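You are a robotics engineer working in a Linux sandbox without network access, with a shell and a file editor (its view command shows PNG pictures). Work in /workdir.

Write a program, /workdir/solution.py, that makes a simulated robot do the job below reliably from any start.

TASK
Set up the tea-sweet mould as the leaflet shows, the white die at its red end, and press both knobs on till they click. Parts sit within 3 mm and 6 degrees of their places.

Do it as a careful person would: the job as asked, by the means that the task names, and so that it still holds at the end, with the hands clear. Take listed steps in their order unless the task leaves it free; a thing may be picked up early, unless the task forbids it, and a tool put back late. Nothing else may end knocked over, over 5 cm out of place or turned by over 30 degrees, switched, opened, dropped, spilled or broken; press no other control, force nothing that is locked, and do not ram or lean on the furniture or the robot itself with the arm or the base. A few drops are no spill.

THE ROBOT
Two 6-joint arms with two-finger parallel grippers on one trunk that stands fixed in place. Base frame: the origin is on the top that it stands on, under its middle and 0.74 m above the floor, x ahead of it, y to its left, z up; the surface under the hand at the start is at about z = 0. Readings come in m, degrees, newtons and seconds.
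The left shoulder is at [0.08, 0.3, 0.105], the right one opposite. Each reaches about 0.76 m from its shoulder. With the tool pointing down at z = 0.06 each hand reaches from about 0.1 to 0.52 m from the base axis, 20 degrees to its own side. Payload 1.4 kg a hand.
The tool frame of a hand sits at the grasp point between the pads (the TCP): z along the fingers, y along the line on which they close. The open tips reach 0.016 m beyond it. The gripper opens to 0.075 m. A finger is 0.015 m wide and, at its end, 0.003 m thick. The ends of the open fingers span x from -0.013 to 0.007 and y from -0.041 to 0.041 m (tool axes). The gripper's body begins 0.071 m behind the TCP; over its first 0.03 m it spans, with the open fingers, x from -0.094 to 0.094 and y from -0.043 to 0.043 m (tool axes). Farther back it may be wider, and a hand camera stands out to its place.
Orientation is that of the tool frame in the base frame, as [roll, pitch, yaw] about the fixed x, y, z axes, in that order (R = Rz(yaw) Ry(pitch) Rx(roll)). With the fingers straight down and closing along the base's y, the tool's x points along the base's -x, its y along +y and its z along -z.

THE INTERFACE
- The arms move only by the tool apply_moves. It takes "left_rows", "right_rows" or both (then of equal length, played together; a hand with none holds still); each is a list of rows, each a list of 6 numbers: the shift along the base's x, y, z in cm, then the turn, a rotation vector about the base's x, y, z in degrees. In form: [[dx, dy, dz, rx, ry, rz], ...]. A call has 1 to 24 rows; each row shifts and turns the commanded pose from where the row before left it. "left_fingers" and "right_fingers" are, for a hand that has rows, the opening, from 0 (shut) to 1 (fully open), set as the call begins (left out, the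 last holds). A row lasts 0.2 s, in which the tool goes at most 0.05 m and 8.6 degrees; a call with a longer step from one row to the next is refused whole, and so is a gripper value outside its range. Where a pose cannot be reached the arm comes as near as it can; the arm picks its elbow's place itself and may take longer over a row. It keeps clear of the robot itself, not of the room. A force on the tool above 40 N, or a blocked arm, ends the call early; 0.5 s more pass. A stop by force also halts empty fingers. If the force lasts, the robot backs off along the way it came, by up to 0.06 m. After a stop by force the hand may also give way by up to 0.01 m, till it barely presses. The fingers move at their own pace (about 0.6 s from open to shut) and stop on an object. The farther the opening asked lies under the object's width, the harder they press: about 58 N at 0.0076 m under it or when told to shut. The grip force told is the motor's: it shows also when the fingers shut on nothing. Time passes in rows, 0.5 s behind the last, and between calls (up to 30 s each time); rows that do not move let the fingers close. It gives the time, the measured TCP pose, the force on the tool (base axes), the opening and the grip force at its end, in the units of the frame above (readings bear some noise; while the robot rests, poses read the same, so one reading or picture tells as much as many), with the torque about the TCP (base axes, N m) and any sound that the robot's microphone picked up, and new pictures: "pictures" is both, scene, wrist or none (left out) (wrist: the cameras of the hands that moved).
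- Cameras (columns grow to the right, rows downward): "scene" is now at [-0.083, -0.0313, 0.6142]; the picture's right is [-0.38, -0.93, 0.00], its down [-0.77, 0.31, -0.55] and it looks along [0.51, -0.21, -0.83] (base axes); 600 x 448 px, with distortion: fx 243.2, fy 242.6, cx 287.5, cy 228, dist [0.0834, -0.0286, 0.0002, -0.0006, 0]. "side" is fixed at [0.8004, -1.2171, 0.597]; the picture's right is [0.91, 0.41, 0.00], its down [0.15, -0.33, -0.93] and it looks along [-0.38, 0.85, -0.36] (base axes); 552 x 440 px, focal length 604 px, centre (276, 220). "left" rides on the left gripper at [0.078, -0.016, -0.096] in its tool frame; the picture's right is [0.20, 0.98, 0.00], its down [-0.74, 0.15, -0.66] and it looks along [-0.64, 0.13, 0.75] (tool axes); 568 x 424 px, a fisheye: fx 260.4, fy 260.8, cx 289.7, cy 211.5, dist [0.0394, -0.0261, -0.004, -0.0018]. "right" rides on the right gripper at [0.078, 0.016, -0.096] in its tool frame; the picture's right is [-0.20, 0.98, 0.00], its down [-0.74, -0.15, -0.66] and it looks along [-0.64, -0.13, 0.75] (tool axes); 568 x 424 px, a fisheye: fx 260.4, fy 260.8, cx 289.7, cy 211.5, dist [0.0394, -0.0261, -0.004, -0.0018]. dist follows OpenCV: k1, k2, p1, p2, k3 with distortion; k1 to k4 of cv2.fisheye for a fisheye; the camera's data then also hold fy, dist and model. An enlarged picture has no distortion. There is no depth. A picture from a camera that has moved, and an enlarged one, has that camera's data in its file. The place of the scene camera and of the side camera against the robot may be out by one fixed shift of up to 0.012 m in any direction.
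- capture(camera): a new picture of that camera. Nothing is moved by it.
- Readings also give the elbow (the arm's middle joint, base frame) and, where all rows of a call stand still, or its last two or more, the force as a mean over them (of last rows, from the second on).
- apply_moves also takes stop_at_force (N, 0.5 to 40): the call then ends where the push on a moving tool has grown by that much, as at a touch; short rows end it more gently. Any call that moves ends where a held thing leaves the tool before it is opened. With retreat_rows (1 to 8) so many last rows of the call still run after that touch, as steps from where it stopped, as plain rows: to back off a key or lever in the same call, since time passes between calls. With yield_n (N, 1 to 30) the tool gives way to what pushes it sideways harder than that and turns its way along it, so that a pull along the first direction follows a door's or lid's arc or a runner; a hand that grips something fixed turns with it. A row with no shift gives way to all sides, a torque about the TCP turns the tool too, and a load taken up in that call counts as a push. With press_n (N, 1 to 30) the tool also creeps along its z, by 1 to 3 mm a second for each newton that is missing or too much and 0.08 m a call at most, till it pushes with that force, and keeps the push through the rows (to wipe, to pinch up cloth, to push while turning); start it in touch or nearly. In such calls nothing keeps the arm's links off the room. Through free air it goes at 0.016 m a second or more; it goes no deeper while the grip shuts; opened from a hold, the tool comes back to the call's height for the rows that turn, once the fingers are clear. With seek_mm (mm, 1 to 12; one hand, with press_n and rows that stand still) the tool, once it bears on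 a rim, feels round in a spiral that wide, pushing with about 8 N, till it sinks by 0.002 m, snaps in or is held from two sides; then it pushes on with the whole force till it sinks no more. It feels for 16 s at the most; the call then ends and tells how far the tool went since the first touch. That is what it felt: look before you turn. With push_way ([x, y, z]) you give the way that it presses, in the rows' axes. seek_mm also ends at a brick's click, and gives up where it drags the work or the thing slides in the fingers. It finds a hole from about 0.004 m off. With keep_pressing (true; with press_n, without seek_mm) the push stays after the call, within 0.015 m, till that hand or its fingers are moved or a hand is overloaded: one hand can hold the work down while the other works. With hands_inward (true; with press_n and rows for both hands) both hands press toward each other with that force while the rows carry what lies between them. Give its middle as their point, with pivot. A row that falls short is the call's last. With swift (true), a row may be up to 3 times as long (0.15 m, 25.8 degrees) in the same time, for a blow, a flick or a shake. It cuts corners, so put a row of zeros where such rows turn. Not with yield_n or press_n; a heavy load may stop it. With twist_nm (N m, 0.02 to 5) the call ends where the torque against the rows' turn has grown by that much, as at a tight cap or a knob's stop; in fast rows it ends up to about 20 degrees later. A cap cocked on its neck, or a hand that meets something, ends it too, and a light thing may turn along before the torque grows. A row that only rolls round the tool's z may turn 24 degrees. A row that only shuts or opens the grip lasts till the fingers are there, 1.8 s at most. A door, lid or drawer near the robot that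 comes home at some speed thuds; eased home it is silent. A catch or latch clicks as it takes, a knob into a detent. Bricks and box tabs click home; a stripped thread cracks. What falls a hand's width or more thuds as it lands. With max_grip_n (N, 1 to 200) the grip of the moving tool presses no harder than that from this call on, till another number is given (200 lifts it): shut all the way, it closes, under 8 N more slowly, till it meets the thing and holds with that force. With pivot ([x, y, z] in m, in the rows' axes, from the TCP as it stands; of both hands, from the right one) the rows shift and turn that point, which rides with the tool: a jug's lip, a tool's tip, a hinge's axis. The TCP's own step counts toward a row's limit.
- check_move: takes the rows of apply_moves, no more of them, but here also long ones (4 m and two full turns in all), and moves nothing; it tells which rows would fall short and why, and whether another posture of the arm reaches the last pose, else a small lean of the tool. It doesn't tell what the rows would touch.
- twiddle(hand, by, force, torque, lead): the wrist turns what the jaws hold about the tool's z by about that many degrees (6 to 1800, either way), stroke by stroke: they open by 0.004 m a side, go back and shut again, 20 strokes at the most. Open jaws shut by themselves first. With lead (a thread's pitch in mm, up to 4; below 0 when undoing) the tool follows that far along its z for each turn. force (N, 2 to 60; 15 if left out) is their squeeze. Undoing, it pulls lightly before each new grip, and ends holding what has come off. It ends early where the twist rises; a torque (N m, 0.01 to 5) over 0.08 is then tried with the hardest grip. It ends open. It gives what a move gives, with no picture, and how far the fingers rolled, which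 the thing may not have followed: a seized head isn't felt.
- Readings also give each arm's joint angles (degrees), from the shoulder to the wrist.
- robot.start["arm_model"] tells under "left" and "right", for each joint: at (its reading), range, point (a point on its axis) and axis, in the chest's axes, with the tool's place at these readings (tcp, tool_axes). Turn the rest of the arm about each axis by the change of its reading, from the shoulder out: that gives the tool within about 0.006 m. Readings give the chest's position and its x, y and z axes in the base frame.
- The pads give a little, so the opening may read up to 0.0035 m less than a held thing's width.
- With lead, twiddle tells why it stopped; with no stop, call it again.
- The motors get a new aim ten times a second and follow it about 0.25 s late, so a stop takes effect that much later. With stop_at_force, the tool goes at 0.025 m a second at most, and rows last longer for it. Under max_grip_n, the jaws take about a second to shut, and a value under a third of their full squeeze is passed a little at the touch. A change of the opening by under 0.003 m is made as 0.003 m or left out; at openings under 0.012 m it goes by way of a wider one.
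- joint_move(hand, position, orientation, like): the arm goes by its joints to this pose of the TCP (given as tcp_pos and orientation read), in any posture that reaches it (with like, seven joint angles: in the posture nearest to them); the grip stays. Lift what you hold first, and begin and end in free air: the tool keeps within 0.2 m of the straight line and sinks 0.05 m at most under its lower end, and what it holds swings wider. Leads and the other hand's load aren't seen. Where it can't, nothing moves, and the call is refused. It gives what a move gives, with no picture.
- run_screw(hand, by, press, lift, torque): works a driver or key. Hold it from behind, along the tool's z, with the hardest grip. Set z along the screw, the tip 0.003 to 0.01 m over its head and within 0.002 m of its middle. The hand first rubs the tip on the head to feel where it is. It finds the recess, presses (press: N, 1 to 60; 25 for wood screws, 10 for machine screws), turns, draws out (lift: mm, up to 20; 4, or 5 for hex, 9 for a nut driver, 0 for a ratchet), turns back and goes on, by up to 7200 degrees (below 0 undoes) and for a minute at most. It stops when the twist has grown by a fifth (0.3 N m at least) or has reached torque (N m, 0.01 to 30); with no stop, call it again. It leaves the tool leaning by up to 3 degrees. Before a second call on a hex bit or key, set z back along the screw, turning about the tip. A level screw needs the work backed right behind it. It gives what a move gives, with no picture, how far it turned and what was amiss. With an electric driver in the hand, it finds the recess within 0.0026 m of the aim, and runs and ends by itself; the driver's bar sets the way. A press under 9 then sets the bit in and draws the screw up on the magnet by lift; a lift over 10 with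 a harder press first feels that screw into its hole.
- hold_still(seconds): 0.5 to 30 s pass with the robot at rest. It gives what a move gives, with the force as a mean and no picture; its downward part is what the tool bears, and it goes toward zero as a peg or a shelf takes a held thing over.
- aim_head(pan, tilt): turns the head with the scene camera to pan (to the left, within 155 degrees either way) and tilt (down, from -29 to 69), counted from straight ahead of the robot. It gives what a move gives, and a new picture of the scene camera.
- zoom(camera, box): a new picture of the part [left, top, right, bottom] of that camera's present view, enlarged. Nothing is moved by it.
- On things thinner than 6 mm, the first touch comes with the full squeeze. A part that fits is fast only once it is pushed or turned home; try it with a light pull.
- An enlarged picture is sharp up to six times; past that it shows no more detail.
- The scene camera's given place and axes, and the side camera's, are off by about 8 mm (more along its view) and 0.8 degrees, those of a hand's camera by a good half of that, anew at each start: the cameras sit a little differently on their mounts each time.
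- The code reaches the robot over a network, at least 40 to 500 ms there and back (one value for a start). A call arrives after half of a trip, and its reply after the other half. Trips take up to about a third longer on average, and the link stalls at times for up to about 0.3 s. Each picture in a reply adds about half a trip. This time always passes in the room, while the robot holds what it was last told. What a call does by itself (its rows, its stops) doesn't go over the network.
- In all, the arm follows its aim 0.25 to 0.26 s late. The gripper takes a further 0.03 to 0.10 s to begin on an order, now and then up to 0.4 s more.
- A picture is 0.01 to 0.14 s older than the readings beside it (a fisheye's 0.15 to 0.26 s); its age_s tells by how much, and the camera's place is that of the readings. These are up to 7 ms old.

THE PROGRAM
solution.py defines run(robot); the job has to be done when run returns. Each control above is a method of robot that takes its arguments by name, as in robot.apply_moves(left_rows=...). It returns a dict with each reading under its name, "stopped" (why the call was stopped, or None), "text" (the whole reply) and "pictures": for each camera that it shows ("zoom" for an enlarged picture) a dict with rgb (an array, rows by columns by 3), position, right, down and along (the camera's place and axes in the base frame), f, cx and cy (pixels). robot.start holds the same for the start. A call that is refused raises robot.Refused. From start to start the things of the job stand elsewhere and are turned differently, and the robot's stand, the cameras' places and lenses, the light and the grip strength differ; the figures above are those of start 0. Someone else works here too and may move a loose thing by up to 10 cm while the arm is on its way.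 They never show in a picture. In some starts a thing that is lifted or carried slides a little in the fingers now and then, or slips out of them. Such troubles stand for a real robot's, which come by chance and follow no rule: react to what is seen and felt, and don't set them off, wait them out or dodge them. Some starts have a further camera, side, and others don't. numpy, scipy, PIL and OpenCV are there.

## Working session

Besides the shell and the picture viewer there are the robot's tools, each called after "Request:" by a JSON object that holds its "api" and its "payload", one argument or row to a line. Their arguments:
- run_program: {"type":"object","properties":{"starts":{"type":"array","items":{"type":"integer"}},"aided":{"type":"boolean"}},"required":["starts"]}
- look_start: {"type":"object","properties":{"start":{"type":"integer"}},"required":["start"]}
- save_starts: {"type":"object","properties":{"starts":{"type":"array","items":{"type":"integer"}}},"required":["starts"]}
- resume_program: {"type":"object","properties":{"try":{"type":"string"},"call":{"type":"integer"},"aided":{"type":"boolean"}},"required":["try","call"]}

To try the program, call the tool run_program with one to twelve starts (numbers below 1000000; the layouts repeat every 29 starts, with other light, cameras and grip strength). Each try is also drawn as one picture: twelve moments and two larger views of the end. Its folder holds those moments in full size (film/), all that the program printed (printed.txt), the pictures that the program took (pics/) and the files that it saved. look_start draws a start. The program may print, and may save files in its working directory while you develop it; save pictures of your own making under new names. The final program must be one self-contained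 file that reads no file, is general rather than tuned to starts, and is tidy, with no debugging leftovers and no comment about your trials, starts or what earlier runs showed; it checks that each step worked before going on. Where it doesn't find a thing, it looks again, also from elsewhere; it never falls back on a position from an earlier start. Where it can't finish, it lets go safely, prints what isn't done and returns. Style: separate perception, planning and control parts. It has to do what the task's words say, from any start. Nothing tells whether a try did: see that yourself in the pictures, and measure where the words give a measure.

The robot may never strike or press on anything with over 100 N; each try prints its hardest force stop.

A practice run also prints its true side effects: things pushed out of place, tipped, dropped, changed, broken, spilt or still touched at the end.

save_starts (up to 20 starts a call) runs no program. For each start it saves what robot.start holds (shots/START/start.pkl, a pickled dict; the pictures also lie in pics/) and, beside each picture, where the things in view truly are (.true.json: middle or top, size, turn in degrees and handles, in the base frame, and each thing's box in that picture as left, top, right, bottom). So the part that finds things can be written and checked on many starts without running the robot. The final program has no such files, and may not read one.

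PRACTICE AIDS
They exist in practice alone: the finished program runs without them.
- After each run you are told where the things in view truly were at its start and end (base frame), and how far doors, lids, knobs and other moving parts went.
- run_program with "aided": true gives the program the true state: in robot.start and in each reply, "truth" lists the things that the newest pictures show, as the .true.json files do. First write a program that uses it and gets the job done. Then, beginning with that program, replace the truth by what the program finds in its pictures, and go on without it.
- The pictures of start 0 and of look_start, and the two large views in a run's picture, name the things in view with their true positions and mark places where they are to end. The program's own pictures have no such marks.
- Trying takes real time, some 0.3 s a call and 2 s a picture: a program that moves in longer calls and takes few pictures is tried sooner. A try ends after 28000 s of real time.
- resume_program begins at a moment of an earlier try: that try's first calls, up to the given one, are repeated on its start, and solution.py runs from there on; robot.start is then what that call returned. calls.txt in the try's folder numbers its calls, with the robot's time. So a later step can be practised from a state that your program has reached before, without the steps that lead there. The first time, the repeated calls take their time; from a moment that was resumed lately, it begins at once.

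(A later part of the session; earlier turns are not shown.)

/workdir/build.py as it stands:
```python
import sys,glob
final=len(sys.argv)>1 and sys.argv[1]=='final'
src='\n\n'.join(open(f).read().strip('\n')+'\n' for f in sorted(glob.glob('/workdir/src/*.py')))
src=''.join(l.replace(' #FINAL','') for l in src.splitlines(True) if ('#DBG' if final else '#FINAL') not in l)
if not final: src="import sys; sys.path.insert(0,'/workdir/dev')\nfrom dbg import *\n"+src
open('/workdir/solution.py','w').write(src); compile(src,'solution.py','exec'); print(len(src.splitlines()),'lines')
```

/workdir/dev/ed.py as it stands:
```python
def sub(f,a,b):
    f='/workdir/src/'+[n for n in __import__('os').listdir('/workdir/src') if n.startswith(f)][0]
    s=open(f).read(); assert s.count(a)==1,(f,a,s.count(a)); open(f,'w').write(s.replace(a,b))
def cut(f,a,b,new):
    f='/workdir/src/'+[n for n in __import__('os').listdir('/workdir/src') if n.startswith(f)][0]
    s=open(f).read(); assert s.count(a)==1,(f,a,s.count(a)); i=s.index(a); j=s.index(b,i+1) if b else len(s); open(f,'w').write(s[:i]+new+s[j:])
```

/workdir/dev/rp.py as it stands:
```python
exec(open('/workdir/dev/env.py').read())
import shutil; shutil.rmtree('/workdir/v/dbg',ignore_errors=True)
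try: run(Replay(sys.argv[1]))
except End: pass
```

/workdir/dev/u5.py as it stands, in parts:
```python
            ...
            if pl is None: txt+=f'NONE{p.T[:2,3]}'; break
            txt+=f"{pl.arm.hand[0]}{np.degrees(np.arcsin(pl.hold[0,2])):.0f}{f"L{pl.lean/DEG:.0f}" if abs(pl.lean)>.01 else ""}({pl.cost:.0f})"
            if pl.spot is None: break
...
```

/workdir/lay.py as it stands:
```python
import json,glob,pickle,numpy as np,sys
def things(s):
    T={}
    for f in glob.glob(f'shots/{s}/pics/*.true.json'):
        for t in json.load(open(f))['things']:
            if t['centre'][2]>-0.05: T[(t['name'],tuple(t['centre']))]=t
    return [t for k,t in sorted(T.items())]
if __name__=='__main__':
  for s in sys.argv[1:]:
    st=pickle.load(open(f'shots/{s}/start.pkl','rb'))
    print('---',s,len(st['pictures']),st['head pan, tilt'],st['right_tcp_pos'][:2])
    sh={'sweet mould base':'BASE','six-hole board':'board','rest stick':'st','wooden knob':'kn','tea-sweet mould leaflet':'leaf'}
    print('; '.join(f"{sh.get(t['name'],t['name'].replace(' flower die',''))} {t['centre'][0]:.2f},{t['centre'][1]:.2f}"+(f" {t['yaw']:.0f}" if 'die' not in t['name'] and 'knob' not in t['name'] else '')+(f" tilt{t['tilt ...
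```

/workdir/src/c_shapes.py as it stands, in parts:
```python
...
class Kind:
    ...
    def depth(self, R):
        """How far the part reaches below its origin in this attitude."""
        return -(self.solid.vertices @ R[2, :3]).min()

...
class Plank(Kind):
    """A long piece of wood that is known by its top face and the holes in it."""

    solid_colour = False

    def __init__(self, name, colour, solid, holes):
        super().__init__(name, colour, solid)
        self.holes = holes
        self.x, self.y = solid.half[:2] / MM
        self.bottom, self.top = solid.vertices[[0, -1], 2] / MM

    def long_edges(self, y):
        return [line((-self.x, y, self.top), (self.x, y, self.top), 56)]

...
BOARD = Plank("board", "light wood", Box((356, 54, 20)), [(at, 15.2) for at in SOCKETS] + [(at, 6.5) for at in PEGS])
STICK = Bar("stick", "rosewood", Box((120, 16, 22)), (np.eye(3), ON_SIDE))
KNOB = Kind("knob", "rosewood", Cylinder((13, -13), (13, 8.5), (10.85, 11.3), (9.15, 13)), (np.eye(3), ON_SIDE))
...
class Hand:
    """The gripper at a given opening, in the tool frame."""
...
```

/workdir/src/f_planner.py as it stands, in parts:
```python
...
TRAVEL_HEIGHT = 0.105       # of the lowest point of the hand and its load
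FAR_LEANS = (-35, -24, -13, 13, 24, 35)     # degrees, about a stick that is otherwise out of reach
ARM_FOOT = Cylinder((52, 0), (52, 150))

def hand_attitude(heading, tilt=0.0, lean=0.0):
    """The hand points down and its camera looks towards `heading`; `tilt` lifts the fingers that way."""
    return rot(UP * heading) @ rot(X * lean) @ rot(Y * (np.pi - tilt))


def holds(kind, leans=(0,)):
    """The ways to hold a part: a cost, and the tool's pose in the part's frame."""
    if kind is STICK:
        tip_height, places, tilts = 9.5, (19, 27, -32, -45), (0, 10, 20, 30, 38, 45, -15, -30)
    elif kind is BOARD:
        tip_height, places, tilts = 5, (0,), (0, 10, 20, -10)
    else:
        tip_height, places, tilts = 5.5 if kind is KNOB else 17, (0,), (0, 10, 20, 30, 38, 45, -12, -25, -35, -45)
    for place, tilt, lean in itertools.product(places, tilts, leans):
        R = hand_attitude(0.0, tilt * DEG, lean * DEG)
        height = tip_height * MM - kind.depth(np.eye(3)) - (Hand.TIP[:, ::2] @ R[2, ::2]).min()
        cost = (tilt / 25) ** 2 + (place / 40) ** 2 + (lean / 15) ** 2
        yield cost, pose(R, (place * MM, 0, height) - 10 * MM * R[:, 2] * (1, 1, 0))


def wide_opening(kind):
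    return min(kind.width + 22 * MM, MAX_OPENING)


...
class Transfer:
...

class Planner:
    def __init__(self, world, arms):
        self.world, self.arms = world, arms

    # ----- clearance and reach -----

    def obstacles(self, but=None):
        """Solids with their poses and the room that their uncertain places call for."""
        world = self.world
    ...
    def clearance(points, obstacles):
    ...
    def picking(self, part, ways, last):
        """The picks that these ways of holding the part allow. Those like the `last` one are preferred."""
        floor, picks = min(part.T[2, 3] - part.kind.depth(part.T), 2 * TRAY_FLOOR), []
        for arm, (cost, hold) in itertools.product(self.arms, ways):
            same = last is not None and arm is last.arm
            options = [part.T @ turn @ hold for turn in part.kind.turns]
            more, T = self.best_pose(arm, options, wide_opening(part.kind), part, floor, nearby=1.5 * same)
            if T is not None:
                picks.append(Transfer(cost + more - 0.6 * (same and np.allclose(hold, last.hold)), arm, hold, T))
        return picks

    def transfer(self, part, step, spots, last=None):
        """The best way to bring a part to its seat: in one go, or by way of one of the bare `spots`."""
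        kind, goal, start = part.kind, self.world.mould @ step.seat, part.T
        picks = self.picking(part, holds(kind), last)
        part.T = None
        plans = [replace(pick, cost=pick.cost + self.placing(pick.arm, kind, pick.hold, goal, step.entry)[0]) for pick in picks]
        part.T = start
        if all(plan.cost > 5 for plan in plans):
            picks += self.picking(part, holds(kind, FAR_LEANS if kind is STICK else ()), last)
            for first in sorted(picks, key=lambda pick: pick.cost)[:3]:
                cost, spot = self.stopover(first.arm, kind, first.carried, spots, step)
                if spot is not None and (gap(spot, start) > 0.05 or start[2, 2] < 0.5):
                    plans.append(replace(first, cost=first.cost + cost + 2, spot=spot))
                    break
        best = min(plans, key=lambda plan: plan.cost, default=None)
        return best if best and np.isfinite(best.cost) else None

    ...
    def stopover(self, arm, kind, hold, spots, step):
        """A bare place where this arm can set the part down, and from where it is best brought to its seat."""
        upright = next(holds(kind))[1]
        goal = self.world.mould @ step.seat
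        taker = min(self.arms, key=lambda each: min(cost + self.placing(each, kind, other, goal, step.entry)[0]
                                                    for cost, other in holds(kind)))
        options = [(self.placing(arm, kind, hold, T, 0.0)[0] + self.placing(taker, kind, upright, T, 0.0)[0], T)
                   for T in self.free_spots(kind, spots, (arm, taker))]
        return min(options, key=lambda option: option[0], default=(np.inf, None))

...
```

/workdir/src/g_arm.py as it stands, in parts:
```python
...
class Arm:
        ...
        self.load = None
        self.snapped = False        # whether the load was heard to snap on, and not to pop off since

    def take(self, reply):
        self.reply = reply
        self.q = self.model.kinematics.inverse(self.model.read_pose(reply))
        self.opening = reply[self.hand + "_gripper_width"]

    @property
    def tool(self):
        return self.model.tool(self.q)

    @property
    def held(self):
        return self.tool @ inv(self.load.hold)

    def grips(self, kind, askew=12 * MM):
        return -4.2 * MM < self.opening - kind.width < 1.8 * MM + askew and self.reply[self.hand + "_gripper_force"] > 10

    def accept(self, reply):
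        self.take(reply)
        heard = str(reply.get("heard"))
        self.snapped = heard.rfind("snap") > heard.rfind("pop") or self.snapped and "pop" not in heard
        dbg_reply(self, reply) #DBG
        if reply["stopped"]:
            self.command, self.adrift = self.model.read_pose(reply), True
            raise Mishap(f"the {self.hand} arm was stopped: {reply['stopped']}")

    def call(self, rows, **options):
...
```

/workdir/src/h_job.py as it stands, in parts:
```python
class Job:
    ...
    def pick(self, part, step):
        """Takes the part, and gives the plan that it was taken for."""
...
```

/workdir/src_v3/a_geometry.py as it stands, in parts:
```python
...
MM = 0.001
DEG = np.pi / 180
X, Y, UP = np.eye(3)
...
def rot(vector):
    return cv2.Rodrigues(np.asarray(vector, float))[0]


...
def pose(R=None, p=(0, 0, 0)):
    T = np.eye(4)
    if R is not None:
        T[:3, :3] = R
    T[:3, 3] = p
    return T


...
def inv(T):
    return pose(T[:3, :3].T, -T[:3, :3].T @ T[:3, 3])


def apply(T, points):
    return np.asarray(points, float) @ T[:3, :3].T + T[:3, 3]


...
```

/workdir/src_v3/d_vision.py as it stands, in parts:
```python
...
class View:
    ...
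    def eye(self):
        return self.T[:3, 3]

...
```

View /workdir/v/a.jpg

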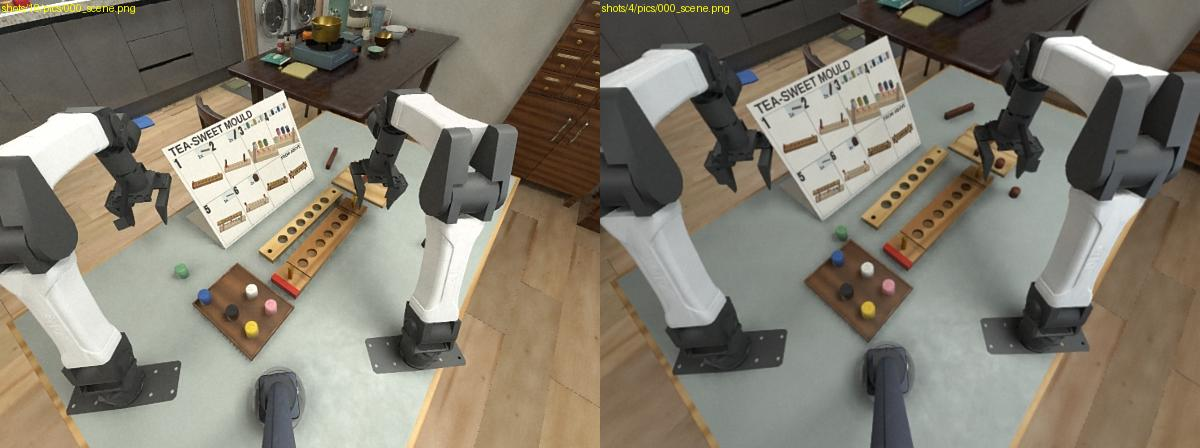

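```bash
cd /workdir/dev; cat > e44.py <<'EOF'
from ed import *
sub('f_','''FAR_LEANS = (-35, -24, -13, 13, 24, 35)     # degrees, about a stick that is otherwise out of reach
''','')
cut('f_','def holds(kind, leans=(0,)):','def wide_opening','''def hold_of(kind, tip_height, place, tilt, lean=0, skew=0):
    """A way to hold a part (in mm and degrees): a cost, and the tool's pose in the part's frame."""
    R = hand_attitude(skew * DEG, tilt * DEG, lean * DEG)
    height = tip_height * MM - kind.depth(np.eye(3)) - (Hand.TIP[:, ::2] @ R[2, ::2]).min()
    cost = (tilt / 25) ** 2 + (place / 40) ** 2 + (lean / 15) ** 2 + (skew / 20) ** 2
    return cost, pose(R, (place * MM, 0, height) - Hand.PAD * R[:, 2] * (1, 1, 0))


def holds(kind):
    """The square ways to hold a part."""
    if kind is STICK:
        tip_height, places, tilts = 9.5, (19, 27, -32, -45), (0, 10, 20, 30, 38, 45, -15, -30)
    elif kind is BOARD:
        tip_height, places, tilts = 5, (0,), (0, 10, 20, -10)
    else:
        tip_height, places, tilts = 5.5 if kind is KNOB else 17, (0,), (0, 10, 20, 30, 38, 45, -12, -25, -35, -45)
    return [hold_of(kind, tip_height, place, tilt) for place, tilt in itertools.product(places, tilts)]


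def far_holds(kind):
    """The crooked ways to take a stick by its end when it is otherwise out of reach."""
    ways = itertools.product((-48, -38, 48), (-30, -15, 0, 15, 30, 38, 44), (-33, -24, -13, 0, 13, 24, 33), (-28, -14, 0, 14, 28))
    return [hold_of(kind, 9.5, *way) for way in ways if any(way[2:])] if kind is STICK else []


''')
cut('f_','''    @property
    def lean(self):''','class Planner','''    @property
    def lean(self):
        return np.arcsin(self.hold[2, 1])

    @property
    def carried(self):
        """The hold to reckon with: the fingers turn the part square, and roll it by anything up to their own lean."""
        pivot = pose(p=apply(self.hold, UP * Hand.PAD) * X)
        skew = np.arctan2(-self.hold[0, 1], self.hold[1, 1])
        return pivot @ pose(rot(-X * self.lean / 2) @ rot(-UP * skew)) @ inv(pivot) @ self.hold


''')
sub('f_','''            if T is not None:
                picks.append(Transfer(cost + more - 0.6 * (same and np.allclose(hold, last.hold)), arm, hold, T))
        return picks
''','''            if T is not None:
                picks.append(Transfer(cost + more - 0.6 * (same and np.allclose(hold, last.hold)), arm, hold, T))
        return picks

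    def swings_clear(self, part, pick):
        return self.clearance(apply(pick.pick @ inv(pick.carried), part.kind.skin), self.obstacles(part)) > 2 * MM
''')
sub('f_','''            picks += self.picking(part, holds(kind, FAR_LEANS if kind is STICK else ()), last)
''','''            picks += [pick for pick in self.picking(part, far_holds(kind), last) if self.swings_clear(part, pick)]
''')
sub('f_','upright = next(holds(kind))[1]','upright = holds(kind)[0][1]')
sub('c_','''    solid_colour = False
    TIP = ''','''    solid_colour = False
    PAD = 10 * MM       # how far beyond the tool's origin a part is gripped
    TIP = ''')
EOF
python e44.py; cd ..; sed -i 's/pl.lean\/DEG:.0f}" if abs(pl.lean)>.01 else ""}/pl.lean\/DEG:.0f}S{np.degrees(np.arctan2(-pl.hold[0,1],pl.hold[1,1])):.0f}" if abs(pl.hold[1,1])<.999 else ""}/; s/np.arcsin(pl.hold\[0,2\])/np.arcsin(pl.carried[0,2])/' dev/u5.py; python dev/u5.py 18 3 9 21 26 4
```

```text
18 10 10 r30(5) r38L24S-14(11)>r10(3) r10(2) r10(2) l30(3) r10(1) r20(2) r10(2) r10(2) r10(2) r30(3) 8s
3 10 10 r30L13S-0(6)>r0(2) r30(4) r10(2) r10(2) r20(2) r10(1) r30(3) r10(2) r10(2) r10(2) r30(3) 9s
9 10 10 r30(4) r30L13S-0(6)>r10(3) r10(2) r10(2) r10(2) r10(1) l-25(5)>r0(2) r10(2) r10(2) r10(2) r30(3) 10s
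21 10 10 r30(4) r38(6) r10(2) r10(2) l30(3) r10(1) r30(3) r10(2) r10(2) r10(2) r30(3) 8s
26 10 10 r30L13S-0(7)>r10(2) r30(4) r10(2) r10(2) l30(3) r10(1) r20(2) r10(2) r10(2) r10(2) r30(3) 8s
4 10 10 r30(4) NONE[ 0.81 -0.3 ] r10(2) r10(2) r20(2) r10(1) r10(2) r10(2) r10(2) r10(2) r20(2) 8s
```

```bash
cd /workdir; python build.py; timeout 500 python dev/rp.py 015_start121 2>&1 | grep -v settle | cut -c1-150 | awk '/BUG|Trace|Error|MISHAP|diverged|look|finds|checkpoint|mast|leaflet/' | head -70
```

```text
1981 lines
[4 0s] leaflet: [0.85, 0.11]
[21 0s] leaflet: [0.85]
[21 0s] mast: 60 60 0.8 [-16.96  -4.41   0.15]
[27 0s] finds board: [(0.9, 372.0, -70.0, 10.0, 1), (0.3, 344.0, -411.0, 10.0, 1)]
[27 0s] finds stick: [(0.82, 474.0, -339.0, 11.0, 1), (0.82, 302.0, -381.0, 18.0, 1)]
[27 0s] finds knob: [(0.91, 238.0, -413.0, 20.0, 1), (0.9, 222.0, -320.0, 20.0, 1)]
[27 0s] finds white die: [(0.85, 343.0, 177.0, 26.0, 1), (0.38, 122.0, -389.0, 19.0, 1), (0.31, 263.0, -630.0, 19.0, 1)]
[27 0s] finds yellow die: [(0.89, 278.0, 238.0, 26.0, 1), (0.42, 263.0, -262.0, 47.0, 1), (0.4, 261.0, 75.0, 50.0, 1)]
[27 0s] finds green die: [(0.81, 404.0, 180.0, 26.0, 1)]
[27 0s] finds pink die: [(0.81, 147.0, 89.0, 19.0, 1)]
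[27 0s] finds blue die: [(0.89, 400.0, 244.0, 26.0, 1), (0.39, -32.0, -26.0, 19.0, 1), (0.39, 11.0, -25.0, 26.0, 1)]
[27 0s] finds black die: [(0.81, 339.0, 242.0, 26.0, 1), (0.4, 99.0, 342.0, 26.0, 1), (0.39, 105.0, -338.0, 26.0, 1)]
[46 0s] look stick: 0.79 [ 361.37 -376.91   18.05] [58.88  3.81  0.09] 1.0
[49 0s] look stick: 0.89 [ 360.84 -376.84   17.93] [-0.53  0.07 -0.12] 1.0
[53 0s] look stick: 0.91 [ 360.89 -378.27   17.95] [ 0.05 -1.43  0.02] 1.0
[71 0s] checkpoint: 10
[75 0s] look stick: 0.73 [ 474.71 -340.13   10.97] [-5.04 -0.79  0.01] 1.0
[80 0s] look stick: 0.55 [ 475.35 -339.19   11.04] [0.64 0.94 0.06] 1.0
[86 0s] MISHAP: Mishap('something holds the right hand back')
[89 0s] MISHAP: Mishap('the stick has slipped out')
[92 0s] MISHAP: KeyError('scene')
Traceback (most recent call last):
KeyError: 'scene'
BUG KeyError('scene')
diverged capture zoom
```

Request:
{"api": "run_program", "payload": {
  "starts": [163,167,148,153,164,146,152,171,158,169,156,147],
  "aided": true
}}

```text
start 163: the program ran to its end; ended at 805 s after 369 calls; force stops 0; side effects: none; picture: runs/016_start163/film.png
truly, at the start (base frame, m): sweet mould base middle [0.365, -0.161, 0.038], turned -44.0 degrees; rest stick middle [0.761, -0.271, 0.011], turned 63.0 degrees; rest stick middle [0.62, -0.36, 0.018], turned 45.0 degrees; white flower die middle [0.221, 0.048, 0.027], turned -45.0 degrees; yellow flower die middle [0.132, 0.049, 0.027], turned -45.0 degrees; green flower die middle [0.304, 0.228, 0.02], turned -143.0 degrees; pink flower die middle [0.177, 0.004, 0.027], turned -45.0 degrees; blue flower die middle [0.221, 0.16, 0.027], turned 94.0 degrees; black flower die middle [0.175, 0.093, 0.027], turned -45.0 degrees; six-hole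 board middle [0.453, -0.118, 0.01], turned -46.0 degrees; wooden knob middle [0.33, -0.454, 0.013], turned -49.0 degrees; wooden knob middle [0.596, -0.428, 0.02], turned -45.0 degrees; fittings tray middle [0.613, -0.367, 0.006], turned -45.0 degrees; die tray middle [0.198, 0.071, 0.006], turned -45.0 degrees; tea-sweet mould leaflet middle [0.586, 0.034, 0.133], turned -47.0 degrees; short end board middle [0.481, -0.262, -0.318], turned -45.0 degrees
truly, at the end (base frame, m): sweet mould base middle [0.365, -0.161, 0.038], turned -44.0 degrees; rest stick middle [0.46, -0.257, 0.033], turned 136.0 degrees; rest stick middle [0.266, -0.069, 0.033], turned 135.0 degrees; white flower die middle [0.29, -0.088, 0.036], turned -125.0 degrees; yellow flower die middle [0.32, -0.117, 0.036], turned -115.0 degrees; green flower die middle [0.349, -0.146, 0.036], turned 165.0 degrees; pink flower die middle [0.38, -0.176, 0.036], turned -108.0 degrees; blue flower die middle [0.41, -0.205, 0.036], turned -1.0 degrees; black flower die middle [0.441, -0.234, 0.036], turned -167.0 degrees; six-hole board middle [0.365, -0.161, 0.054], turned -44.0 degrees; wooden knob middle [0.25, -0.05, 0.078], turned 23.0 degrees; wooden knob middle [0.479, -0.273, 0.078], turned -29.0 degrees
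truly, parts that move: brown mailer right inner wall turns from 90 (shut) to 0 (open) degrees: 0 at the start, 0 to 0 on the way, 0 at the end; brown mailer right front ear turns from 90 (shut) to 0 (open) degrees: -0 at the start, -0 to -0 on the way, -0 at the end; brown mailer right outer wall turns from 90 (shut) to 0 (open) degrees: -0 at the start, -0 to -0 on the way, -0 at the end; brown mailer front wall turns from 90 (shut) to 0 (open) degrees: 0 at the start, 0 to 0 on the way, 0 at the end
The mould is set up.

start 167: the program ran to its end; ended at 793 s after 346 calls; force stops 0; side effects: none; picture: runs/016_start167/film.png
truly, at the start (base frame, m): sweet mould base middle [0.298, -0.122, 0.038], turned -89.0 degrees; rest stick middle [0.385, -0.436, 0.018], turned 1.0 degrees; rest stick middle [0.33, -0.437, 0.018], turned 1.0 degrees; white flower die middle [0.34, 0.128, 0.027], turned -90.0 degrees; yellow flower die middle [0.278, 0.192, 0.027], turned -90.0 degrees; green flower die middle [0.402, 0.128, 0.027], turned -90.0 degrees; pink flower die middle [0.08, 0.042, 0.02], turned 81.0 degrees; blue flower die middle [0.402, 0.192, 0.027], turned -90.0 degrees; black flower die middle [0.34, 0.192, 0.027], turned -90.0 degrees; six-hole board middle [0.413, -0.119, 0.01], turned -91.0 degrees; wooden knob middle [0.245, -0.386, 0.02], turned 150.0 degrees; wooden knob middle [0.265, -0.47, 0.02], turned -89.0 degrees; fittings tray middle [0.32, -0.437, 0.006], turned -89.0 degrees; die tray middle [0.34, 0.16, 0.006], turned -90.0 degrees; wooden press screw middle [0.228, -0.405, -0.316], turned 0.0 degrees
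truly, at the end (base frame, m): sweet mould base middle [0.298, -0.122, 0.038], turned -89.0 degrees; rest stick middle [0.301, -0.258, 0.033], turned 91.0 degrees; rest stick middle [0.296, 0.013, 0.033], turned 90.0 degrees; white flower die middle [0.297, -0.018, 0.036], turned -133.0 degrees; yellow flower die middle [0.297, -0.059, 0.036], turned -136.0 degrees; green flower die middle [0.297, -0.101, 0.036], turned -94.0 degrees; pink flower die middle [0.299, -0.143, 0.036], turned 86.0 degrees; blue flower die middle [0.299, -0.186, 0.036], turned -146.0 degrees; black flower die middle [0.3, -0.227, 0.036], turned -62.0 degrees; six-hole board middle [0.298, -0.123, 0.054], turned -89.0 degrees; wooden knob middle [0.295, 0.038, 0.078], turned -154.0 degrees; wooden knob middle [0.301, -0.282, 0.078], turned -52.0 degrees; fittings tray middle [0.32, -0.437, 0.006], turned -89.0 degrees
truly, parts that move: brown mailer right inner wall turns from 90 (shut) to 0 (open) degrees: 0 at the start, 0 to 0 on the way, 0 at the end; brown mailer right outer wall turns from 90 (shut) to 0 (open) degrees: -0 at the start, -0 to -0 on the way, -0 at the end; brown mailer front wall turns from 90 (shut) to 0 (open) degrees: 0 at the start, 0 to 0 on the way, 0 at the end; brown mailer right front ear turns from 90 (shut) to 0 (open) degrees: -0 at the start, -0 to -0 on the way, -0 at the end
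The mould is set up.

start 148: the program ran to its end; ended at 838 s after 412 calls; force stops 0; side effects: none; picture: runs/016_start148/film.png
truly, at the start (base frame, m): sweet mould base middle [0.358, -0.185, 0.038], turned -44.0 degrees; rest stick middle [0.628, -0.193, 0.011], turned -136.0 degrees; rest stick middle [0.618, -0.349, 0.018], turned 42.0 degrees; white flower die middle [0.221, 0.048, 0.027], turned -45.0 degrees; yellow flower die middle [0.132, 0.049, 0.027], turned -45.0 degrees; green flower die middle [0.372, 0.056, 0.02], turned -142.0 degrees; pink flower die middle [0.177, 0.004, 0.027], turned -45.0 degrees; blue flower die middle [0.339, 0.141, 0.02], turned 132.0 degrees; black flower die middle [0.175, 0.093, 0.027], turned -45.0 degrees; six-hole board middle [0.444, -0.12, 0.01], turned -50.0 degrees; wooden knob middle [0.358, -0.487, 0.013], turned -152.0 degrees; wooden knob middle [0.591, -0.416, 0.02], turned -48.0 degrees; fittings tray middle [0.611, -0.356, 0.006], turned -48.0 degrees; tea-sweet mould leaflet middle [0.597, 0.05, 0.133], turned -43.0 degrees; die tray middle [0.198, 0.071, 0.006], turned -45.0 degrees
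truly, at the end (base frame, m): sweet mould base middle [0.358, -0.185, 0.038], turned -44.0 degrees; rest stick middle [0.261, -0.091, 0.033], turned -44.0 degrees; rest stick middle [0.455, -0.28, 0.033], turned 136.0 degrees; white flower die middle [0.282, -0.112, 0.036], turned -115.0 degrees; yellow flower die middle [0.313, -0.141, 0.036], turned -103.0 degrees; green flower die middle [0.343, -0.17, 0.036], turned 161.0 degrees; pink flower die middle [0.373, -0.2, 0.036], turned -109.0 degrees; blue flower die middle [0.404, -0.229, 0.036], turned 90.0 degrees; black flower die middle [0.433, -0.258, 0.036], turned -139.0 degrees; six-hole board middle [0.358, -0.185, 0.054], turned -44.0 degrees; wooden knob middle [0.243, -0.074, 0.078], turned -68.0 degrees; wooden knob middle [0.474, -0.296, 0.078], turned -24.0 degrees
Trouble: the mould is not where it was
The mould is set up.

start 153: the program ran to its end; ended at 1015 s after 468 calls; force stops 0; side effects: none; picture: runs/016_start153/film.png
truly, at the start (base frame, m): sweet mould base middle [0.283, -0.201, 0.038], turned -86.0 degrees; rest stick middle [0.5, -0.548, 0.011], turned -170.0 degrees; rest stick middle [0.35, -0.49, 0.018], turned 0.0 degrees; white flower die middle [0.324, 0.074, 0.027], turned -89.0 degrees; yellow flower die middle [0.261, 0.137, 0.027], turned -89.0 degrees; green flower die middle [0.591, 0.068, 0.02], turned -34.0 degrees; pink flower die middle [0.262, 0.073, 0.027], turned -89.0 degrees; blue flower die middle [0.385, 0.14, 0.027], turned -89.0 degrees; black flower die middle [0.323, 0.138, 0.027], turned -89.0 degrees; six-hole board middle [0.404, -0.171, 0.01], turned -87.0 degrees; wooden knob middle [0.132, -0.396, 0.013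], turned -55.0 degrees; wooden knob middle [0.285, -0.522, 0.02], turned -90.0 degrees; fittings tray middle [0.34, -0.49, 0.006], turned -90.0 degrees; die tray middle [0.324, 0.106, 0.006], turned -89.0 degrees
truly, at the end (base frame, m): sweet mould base middle [0.283, -0.201, 0.038], turned -86.0 degrees; rest stick middle [0.293, -0.336, 0.033], turned -86.0 degrees; rest stick middle [0.275, -0.066, 0.033], turned 94.0 degrees; white flower die middle [0.276, -0.096, 0.036], turned -117.0 degrees; yellow flower die middle [0.279, -0.138, 0.036], turned -68.0 degrees; green flower die middle [0.282, -0.18, 0.036], turned -83.0 degrees; pink flower die middle [0.285, -0.222, 0.036], turned -138.0 degrees; blue flower die middle [0.288, -0.264, 0.036], turned -74.0 degrees; black flower die middle [0.291, -0.306, 0.036], turned 128.0 degrees; six-hole board middle [0.283, -0.201, 0.054], turned -86.0 degrees; wooden knob middle [0.132, -0.396, 0.013], turned -55.0 degrees; wooden knob middle [0.272, -0.041, 0.078], turned 5.0 degrees; fittings tray middle [0.34, -0.49, 0.006], turned -90.0 degrees
Trouble: something holds the right hand back
Trouble: something holds the right hand back
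Trouble: something holds the right hand back
Trouble: something holds the right hand back
Trouble: something holds the right hand back
Trouble: something holds the right hand back
Trouble: something holds the right hand back
Trouble: something holds the right hand back
Not done: knob at the plain end

start 164: the program ran to its end; ended at 994 s after 471 calls; force stops 0; side effects: none; picture: runs/016_start164/film.png
truly, at the start (base frame, m): sweet mould base middle [0.294, -0.179, 0.038], turned -88.0 degrees; rest stick middle [0.519, -0.507, 0.011], turned 6.0 degrees; rest stick middle [0.342, -0.49, 0.018], turned -3.0 degrees; white flower die middle [0.331, 0.083, 0.027], turned -89.0 degrees; yellow flower die middle [0.268, 0.146, 0.027], turned -89.0 degrees; green flower die middle [0.53, 0.073, 0.02], turned 7.0 degrees; pink flower die middle [0.269, 0.082, 0.027], turned -89.0 degrees; blue flower die middle [0.41, 0.121, 0.027], turned 52.0 degrees; black flower die middle [0.33, 0.147, 0.027], turned -89.0 degrees; six-hole board middle [0.423, -0.172, 0.01], turned -85.0 degrees; wooden knob middle [0.143, -0.39, 0.013], turned 119.0 degrees; wooden knob middle [0.275, -0.519, 0.02], turned -93.0 degrees; fittings tray middle [0.332, -0.49, 0.006], turned -93.0 degrees; die tray middle [0.33, 0.115, 0.006], turned -89.0 degrees
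truly, at the end (base frame, m): sweet mould base middle [0.294, -0.179, 0.038], turned -88.0 degrees; rest stick middle [0.299, -0.314, 0.033], turned 92.0 degrees; rest stick middle [0.289, -0.043, 0.033], turned 91.0 degrees; white flower die middle [0.291, -0.073, 0.036], turned -118.0 degrees; yellow flower die middle [0.293, -0.116, 0.036], turned -107.0 degrees; green flower die middle [0.294, -0.157, 0.036], turned 3.0 degrees; pink flower die middle [0.295, -0.2, 0.036], turned -94.0 degrees; blue flower die middle [0.297, -0.242, 0.036], turned 54.0 degrees; black flower die middle [0.297, -0.284, 0.036], turned -65.0 degrees; six-hole board middle [0.294, -0.179, 0.054], turned -88.0 degrees; wooden knob middle [0.299, -0.339, 0.078], turned 89.0 degrees; wooden knob middle [0.289, -0.019, 0.078], turned -8.0 degrees; fittings tray middle [0.332, -0.49, 0.006], turned -93.0 degrees
Trouble: the green die does not stay in one place
Trouble: the green die does not stay in one place
The mould is set up.

start 146: the program ran to its end; ended at 1034 s after 440 calls; force stops 0; side effects: none; picture: runs/016_start146/film.png
truly, at the start (base frame, m): sweet mould base middle [0.293, -0.14, 0.038], turned -89.0 degrees; rest stick middle [0.452, -0.306, 0.011], turned 180.0 degrees; rest stick middle [0.318, -0.448, 0.018], turned 11.0 degrees; white flower die middle [0.334, 0.135, 0.027], turned -96.0 degrees; yellow flower die middle [0.279, 0.205, 0.027], turned -96.0 degrees; green flower die middle [0.486, 0.104, 0.02], turned -49.0 degrees; pink flower die middle [0.272, 0.142, 0.027], turned -96.0 degrees; blue flower die middle [0.589, 0.141, 0.02], turned 63.0 degrees; black flower die middle [0.341, 0.199, 0.027], turned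 -96.0 degrees; six-hole board middle [0.39, -0.14, 0.01], turned -90.0 degrees; wooden knob middle [0.248, -0.429, 0.02], turned -79.0 degrees; wooden knob middle [0.261, -0.492, 0.02], turned -79.0 degrees; die tray middle [0.337, 0.167, 0.006], turned -96.0 degrees; fittings tray middle [0.308, -0.45, 0.006], turned -79.0 degrees; tea-sweet mould leaflet middle [0.6, -0.175, 0.133], turned -97.0 degrees
truly, at the end (base frame, m): sweet mould base middle [0.293, -0.14, 0.038], turned -89.0 degrees; rest stick middle [0.292, -0.005, 0.033], turned 91.0 degrees; rest stick middle [0.295, -0.276, 0.033], turned 91.0 degrees; white flower die middle [0.292, -0.035, 0.036], turned -123.0 degrees; yellow flower die middle [0.293, -0.078, 0.036], turned -138.0 degrees; green flower die middle [0.293, -0.119, 0.036], turned -93.0 degrees; pink flower die middle [0.294, -0.162, 0.036], turned -108.0 degrees; blue flower die middle [0.294, -0.204, 0.036], turned 26.0 degrees; black flower die middle [0.295, -0.246, 0.036], turned -152.0 degrees; six-hole board middle [0.293, -0.141, 0.054], turned -89.0 degrees; wooden knob middle [0.291, 0.02, 0.078], turned 24.0 degrees; wooden knob middle [0.295, -0.3, 0.078], turned -35.0 degrees; fittings tray middle [0.308, -0.45, 0.006], turned -79.0 degrees; die tray middle [0.337, 0.167, 0.006], turned -96.0 degrees
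Trouble: the black die does not go into its place
The mould is set up.

start 152: the program ran to its end; ended at 753 s after 361 calls; force stops 0; side effects: none; picture: runs/016_start152/film.png
truly, at the start (base frame, m): sweet mould base middle [0.278, -0.127, 0.038], turned -83.0 degrees; rest stick middle [0.526, -0.439, 0.011], turned 146.0 degrees; rest stick middle [0.338, -0.448, 0.018], turned -5.0 degrees; white flower die middle [0.34, 0.128, 0.027], turned -90.0 degrees; yellow flower die middle [0.278, 0.192, 0.027], turned -90.0 degrees; green flower die middle [0.448, -0.007, 0.02], turned -82.0 degrees; pink flower die middle [0.278, 0.128, 0.027], turned -90.0 degrees; blue flower die middle [0.518, 0.106, 0.02], turned -122.0 degrees; black flower die middle [0.34, 0.192, 0.027], turned -90.0 degrees; six-hole board middle [0.39, -0.14, 0.01], turned -90.0 degrees; wooden knob middle [0.276, -0.411, 0.02], turned -95.0 degrees; wooden knob middle [0.271, -0.475, 0.02], turned -95.0 degrees; fittings tray middle [0.328, -0.448, 0.006], turned -95.0 degrees; die tray middle [0.34, 0.16, 0.006], turned -90.0 degrees
truly, at the end (base frame, m): sweet mould base middle [0.278, -0.127, 0.038], turned -83.0 degrees; rest stick middle [0.295, -0.261, 0.033], turned -83.0 degrees; rest stick middle [0.262, 0.007, 0.033], turned 97.0 degrees; white flower die middle [0.265, -0.023, 0.036], turned -111.0 degrees; yellow flower die middle [0.27, -0.064, 0.036], turned -143.0 degrees; green flower die middle [0.276, -0.106, 0.036], turned -12.0 degrees; pink flower die middle [0.281, -0.147, 0.036], turned -79.0 degrees; blue flower die middle [0.287, -0.19, 0.036], turned -153.0 degrees; black flower die middle [0.292, -0.231, 0.036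], turned -75.0 degrees; six-hole board middle [0.278, -0.128, 0.054], turned -83.0 degrees; wooden knob middle [0.259, 0.032, 0.078], turned -20.0 degrees; wooden knob middle [0.298, -0.286, 0.078], turned -56.0 degrees; fittings tray middle [0.328, -0.448, 0.006], turned -95.0 degrees; die tray middle [0.34, 0.16, 0.006], turned -90.0 degrees
truly, parts that move: brown mailer right inner wall turns from 90 (shut) to 0 (open) degrees: 0 at the start, 0 to 0 on the way, 0 at the end; brown mailer right outer wall turns from 90 (shut) to 0 (open) degrees: -0 at the start, -0 to -0 on the way, -0 at the end; brown mailer front wall turns from 90 (shut) to 0 (open) degrees: 0 at the start, 0 to 0 on the way, 0 at the end; brown mailer right front ear turns from 90 (shut) to 0 (open) degrees: -0 at the start, -0 to -0 on the way, -0 at the end
The mould is set up.

start 171: the program ran to its end; ended at 808 s after 387 calls; force stops 0; side effects: none; picture: runs/016_start171/film.png
truly, at the start (base frame, m): sweet mould base middle [0.371, -0.171, 0.038], turned -49.0 degrees; rest stick middle [0.625, -0.19, 0.011], turned -137.0 degrees; rest stick middle [0.629, -0.346, 0.018], turned 45.0 degrees; white flower die middle [0.203, 0.042, 0.027], turned -52.0 degrees; yellow flower die middle [0.114, 0.054, 0.027], turned -52.0 degrees; green flower die middle [0.34, 0.191, 0.02], turned 134.0 degrees; pink flower die middle [0.154, 0.004, 0.027], turned -52.0 degrees; blue flower die middle [0.212, 0.131, 0.027], turned -52.0 degrees; black flower die middle [0.163, 0.092, 0.027], turned -52.0 degrees; six-hole board middle [0.444, -0.096, 0.01], turned -43.0 degrees; wooden knob middle [0.296, -0.424, 0.013], turned -2.0 degrees; wooden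 knob middle [0.606, -0.415, 0.02], turned -45.0 degrees; fittings tray middle [0.622, -0.354, 0.006], turned -45.0 degrees; tea-sweet mould leaflet middle [0.583, 0.039, 0.133], turned -43.0 degrees; die tray middle [0.183, 0.067, 0.006], turned -52.0 degrees
truly, at the end (base frame, m): sweet mould base middle [0.371, -0.171, 0.038], turned -49.0 degrees; rest stick middle [0.281, -0.07, 0.033], turned -48.0 degrees; rest stick middle [0.459, -0.274, 0.033], turned 131.0 degrees; white flower die middle [0.303, -0.092, 0.036], turned -132.0 degrees; yellow flower die middle [0.33, -0.123, 0.036], turned -136.0 degrees; green flower die middle [0.357, -0.155, 0.036], turned 108.0 degrees; pink flower die middle [0.386, -0.187, 0.036], turned -122.0 degrees; blue flower die middle [0.413, -0.218, 0.036], turned -119.0 degrees; black flower die middle [0.441, -0.249, 0.036], turned -157.0 degrees; six-hole board middle [0.371, -0.171, 0.054], turned -49.0 degrees; wooden knob middle [0.266, -0.05, 0.078], turned 96.0 degrees; wooden knob middle [0.477, -0.291, 0.078], turned -31.0 degrees
Trouble: the right arm was stopped: stopped in row 5 (right hand): the held thing left the tool; the commanded pose is now the measured one
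The mould is set up.

start 158: the program ran to its end; ended at 870 s after 381 calls; force stops 0; side effects: none; picture: runs/016_start158/film.png
truly, at the start (base frame, m): sweet mould base middle [0.286, -0.14, 0.038], turned -91.0 degrees; rest stick middle [0.405, -0.44, 0.018], turned 0.0 degrees; rest stick middle [0.35, -0.44, 0.018], turned 0.0 degrees; white flower die middle [0.333, 0.129, 0.027], turned -102.0 degrees; yellow flower die middle [0.286, 0.204, 0.027], turned -102.0 degrees; green flower die middle [0.458, 0.091, 0.02], turned -175.0 degrees; pink flower die middle [0.273, 0.142, 0.027], turned -102.0 degrees; blue flower die middle [0.512, 0.245, 0.02], turned -13.0 degrees; black flower die middle [0.347, 0.191, 0.027], turned -102.0 degrees; six-hole board middle [0.398, -0.143, 0.01], turned -96.0 degrees; wooden knob middle [0.304, -0.378, 0.02], turned 78.0 degrees; wooden knob middle [0.285, -0.472, 0.02], turned -90.0 degrees; die tray middle [0.34, 0.16, 0.006], turned -102.0 degrees; fittings tray middle [0.34, -0.44, 0.006], turned -90.0 degrees; tea-sweet mould leaflet middle [0.606, -0.137, 0.133], turned -91.0 degrees
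truly, at the end (base frame, m): sweet mould base middle [0.286, -0.14, 0.038], turned -91.0 degrees; rest stick middle [0.285, -0.276, 0.033], turned 89.0 degrees; rest stick middle [0.287, -0.006, 0.033], turned 89.0 degrees; white flower die middle [0.287, -0.036, 0.036], turned -120.0 degrees; yellow flower die middle [0.287, -0.078, 0.036], turned -145.0 degrees; green flower die middle [0.287, -0.12, 0.036], turned 146.0 degrees; pink flower die middle [0.286, -0.162, 0.036], turned -101.0 degrees; blue flower die middle [0.285, -0.203, 0.036], turned -53.0 degrees; black flower die middle [0.285, -0.245, 0.036], turned -177.0 degrees; six-hole board middle [0.287, -0.141, 0.054], turned -91.0 degrees; wooden knob middle [0.288, 0.02, 0.078], turned 123.0 degrees; wooden knob middle [0.284, -0.3, 0.078], turned -47.0 degrees; fittings tray middle [0.341, -0.441, 0.006], turned -90.0 degrees
The mould is set up.

start 169: the program ran to its end; ended at 732 s after 354 calls; force stops 0; side effects: none; picture: runs/016_start169/film.png
truly, at the start (base frame, m): sweet mould base middle [0.285, -0.152, 0.038], turned -89.0 degrees; rest stick middle [0.405, -0.44, 0.018], turned 0.0 degrees; rest stick middle [0.35, -0.44, 0.018], turned 0.0 degrees; white flower die middle [0.33, 0.13, 0.027], turned -93.0 degrees; yellow flower die middle [0.272, 0.198, 0.027], turned -93.0 degrees; green flower die middle [0.527, 0.183, 0.02], turned -43.0 degrees; pink flower die middle [0.268, 0.134, 0.027], turned -93.0 degrees; blue flower die middle [0.484, 0.264, 0.02], turned 18.0 degrees; black flower die middle [0.334, 0.194, 0.027], turned -93.0 degrees; six-hole board middle [0.406, -0.131, 0.01], turned -81.0 degrees; wooden knob middle [0.257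, -0.387, 0.02], turned 158.0 degrees; wooden knob middle [0.285, -0.472, 0.02], turned -90.0 degrees; fittings tray middle [0.34, -0.44, 0.006], turned -90.0 degrees; die tray middle [0.332, 0.162, 0.006], turned -93.0 degrees; wooden press screw middle [0.228, -0.405, -0.316], turned 0.0 degrees
truly, at the end (base frame, m): sweet mould base middle [0.285, -0.152, 0.038], turned -89.0 degrees; rest stick middle [0.287, -0.287, 0.033], turned 91.0 degrees; rest stick middle [0.285, -0.017, 0.033], turned 90.0 degrees; white flower die middle [0.284, -0.047, 0.036], turned -118.0 degrees; yellow flower die middle [0.285, -0.089, 0.036], turned -149.0 degrees; green flower die middle [0.286, -0.131, 0.036], turned -83.0 degrees; pink flower die middle [0.285, -0.172, 0.036], turned -131.0 degrees; blue flower die middle [0.287, -0.215, 0.036], turned -62.0 degrees; black flower die middle [0.287, -0.257, 0.036], turned -83.0 degrees; six-hole board middle [0.285, -0.152, 0.054], turned -89.0 degrees; wooden knob middle [0.283, 0.008, 0.078], turned -79.0 degrees; wooden knob middle [0.287, -0.312, 0.078], turned -52.0 degrees; fittings tray middle [0.339, -0.44, 0.006], turned -90.0 degrees; die tray middle [0.332, 0.162, 0.006], turned -93.0 degrees
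truly, parts that move: brown mailer right inner wall turns from 90 (shut) to 0 (open) degrees: 0 at the start, 0 to 0 on the way, 0 at the end; brown mailer right outer wall turns from 90 (shut) to 0 (open) degrees: -0 at the start, -0 to -0 on the way, -0 at the end; brown mailer front wall turns from 90 (shut) to 0 (open) degrees: 0 at the start, 0 to 0 on the way, 0 at the end; brown mailer right front ear turns from 90 (shut) to 0 (open) degrees: -0 at the start, -0 to -0 on the way, -0 at the end; brown mailer left outer wall turns from 90 (shut) to 0 (open) degrees: -0 at the start, -0 to -0 on the way, -0 at the end
The mould is set up.

start 156: the program crashed; ended at 687 s after 309 calls; force stops 0; side effects: none; picture: runs/016_start156/film.png
truly, at the start (base frame, m): sweet mould base middle [0.297, -0.135, 0.038], turned -92.0 degrees; rest stick middle [0.546, -0.421, 0.011], turned 106.0 degrees; rest stick middle [0.35, -0.44, 0.018], turned 0.0 degrees; white flower die middle [0.325, 0.133, 0.027], turned -93.0 degrees; yellow flower die middle [0.266, 0.199, 0.027], turned -93.0 degrees; green flower die middle [0.501, 0.139, 0.02], turned 176.0 degrees; pink flower die middle [0.263, 0.136, 0.027], turned -93.0 degrees; blue flower die middle [0.389, 0.194, 0.027], turned -93.0 degrees; black flower die middle [0.327, 0.197, 0.027], turned -93.0 degrees; six-hole board middle [0.416, -0.163, 0.01], turned -87.0 degrees; wooden knob middle [0.149, -0.334, 0.013], turned -87.0 degrees; wooden knob middle [0.285, -0.472, 0.02], turned -90.0 degrees; fittings tray middle [0.34, -0.44, 0.006], turned -90.0 degrees; die tray middle [0.326, 0.165, 0.006], turned -93.0 degrees
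truly, at the end (base frame, m): sweet mould base middle [0.297, -0.135, 0.038], turned -92.0 degrees; rest stick middle [0.292, -0.27, 0.033], turned 88.0 degrees; rest stick middle [0.304, 0.001, 0.033], turned 87.0 degrees; white flower die middle [0.302, -0.03, 0.036], turned -117.0 degrees; yellow flower die middle [0.299, -0.072, 0.036], turned -137.0 degrees; green flower die middle [0.299, -0.114, 0.036], turned 116.0 degrees; pink flower die middle [0.297, -0.155, 0.036], turned -118.0 degrees; blue flower die middle [0.295, -0.198, 0.036], turned -141.0 degrees; black flower die middle [0.293, -0.24, 0.036], turned -84.0 degrees; six-hole board middle [0.416, -0.163, 0.01], turned -87.0 degrees; wooden knob middle [0.149, -0.334, 0.013], turned -87.0 degrees; wooden knob middle [0.285, -0.472, 0.02], turned -90.0 degrees; fittings tray middle [0.34, -0.44, 0.006], turned -90.0 degrees; tea-sweet mould leaflet middle [0.597, -0.161, 0.133], turned -92.0 degrees; eight-sided platter middle [0.582, -0.18, -0.173], turned -90.0 degrees; die tray middle [0.326, 0.165, 0.006], turned -93.0 degrees
Trouble: the black die is not where it was
Traceback (most recent call last):
  File "solution.py", line 1981, in run
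    Job(robot).run()
    ~~~~~~~~~~~~~~^^
  File "solution.py", line 1974, in run
    dbg_checkpoint(self, left) #DBG
    ~~~~~~~~~~~~~~^^^^^^^^^^^^
  File "/workdir/dev/dbg.py", line 77, in dbg_checkpoint
    if STATE['out']=='dbg': os.makedirs('state',exist_ok=True); pickle.dump(st,open(f"state/{STATE['n']}.pkl",'wb'))
                                                                ~~~~~~~~~~~^^^^^^^^^^^^^^^^^^^^^^^^^^^^^^^^^^^^^^^^^
_pickle.PicklingError: Can't pickle <class '<run_path>.Die'>: import of module '<run_path>' failed

start 147: the program ran to its end; ended at 760 s after 364 calls; force stops 0; side effects: none; picture: runs/016_start147/film.png
truly, at the start (base frame, m): sweet mould base middle [0.271, -0.15, 0.038], turned -94.0 degrees; rest stick middle [0.502, -0.469, 0.011], turned 136.0 degrees; rest stick middle [0.314, -0.449, 0.018], turned 4.0 degrees; white flower die middle [0.329, 0.136, 0.027], turned -86.0 degrees; yellow flower die middle [0.263, 0.195, 0.027], turned -86.0 degrees; green flower die middle [0.445, 0.07, 0.02], turned -103.0 degrees; pink flower die middle [0.267, 0.131, 0.027], turned -86.0 degrees; blue flower die middle [0.481, 0.151, 0.02], turned 172.0 degrees; black flower die middle [0.324, 0.2, 0.027], turned -86.0 degrees; six-hole board middle [0.406, -0.147, 0.01], turned -90.0 degrees; wooden knob middle [0.248, -0.421, 0.02], turned -86.0 degrees; wooden knob middle [0.252, -0.485, 0.02], turned -86.0 degrees; fittings tray middle [0.304, -0.45, 0.006], turned -86.0 degrees; die tray middle [0.327, 0.168, 0.006], turned -86.0 degrees; slim dish tray middle [0.32, -0.36, -0.184], turned -90.0 degrees; wide dish tray middle [0.32, 0.06, -0.184], turned -90.0 degrees
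truly, at the end (base frame, m): sweet mould base middle [0.271, -0.15, 0.038], turned -94.0 degrees; rest stick middle [0.261, -0.285, 0.033], turned -94.0 degrees; rest stick middle [0.281, -0.015, 0.033], turned 85.0 degrees; white flower die middle [0.278, -0.046, 0.036], turned -119.0 degrees; yellow flower die middle [0.275, -0.088, 0.036], turned -152.0 degrees; green flower die middle [0.273, -0.13, 0.036], turned -98.0 degrees; pink flower die middle [0.27, -0.171, 0.036], turned -107.0 degrees; blue flower die middle [0.266, -0.214, 0.036], turned 118.0 degrees; black flower die middle [0.263, -0.255, 0.036], turned -76.0 degrees; six-hole board middle [0.271, -0.151, 0.054], turned -94.0 degrees; wooden knob middle [0.283, 0.009, 0.078], turned 32.0 degrees; wooden knob middle [0.258, -0.31, 0.078], turned -46.0 degrees; fittings tray middle [0.304, -0.45, 0.006], turned -86.0 degrees; slim dish tray middle [0.32, -0.36, -0.184], turned -90.0 degrees
truly, parts that move: brown mailer right outer wall turns from 90 (shut) to 0 (open) degrees: -0 at the start, -0 to -0 on the way, -0 at the end; brown mailer back wall turns from 90 (shut) to 0 (open) degrees: -0 at the start, -0 to -0 on the way, -0 at the end
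The mould is set up.
```

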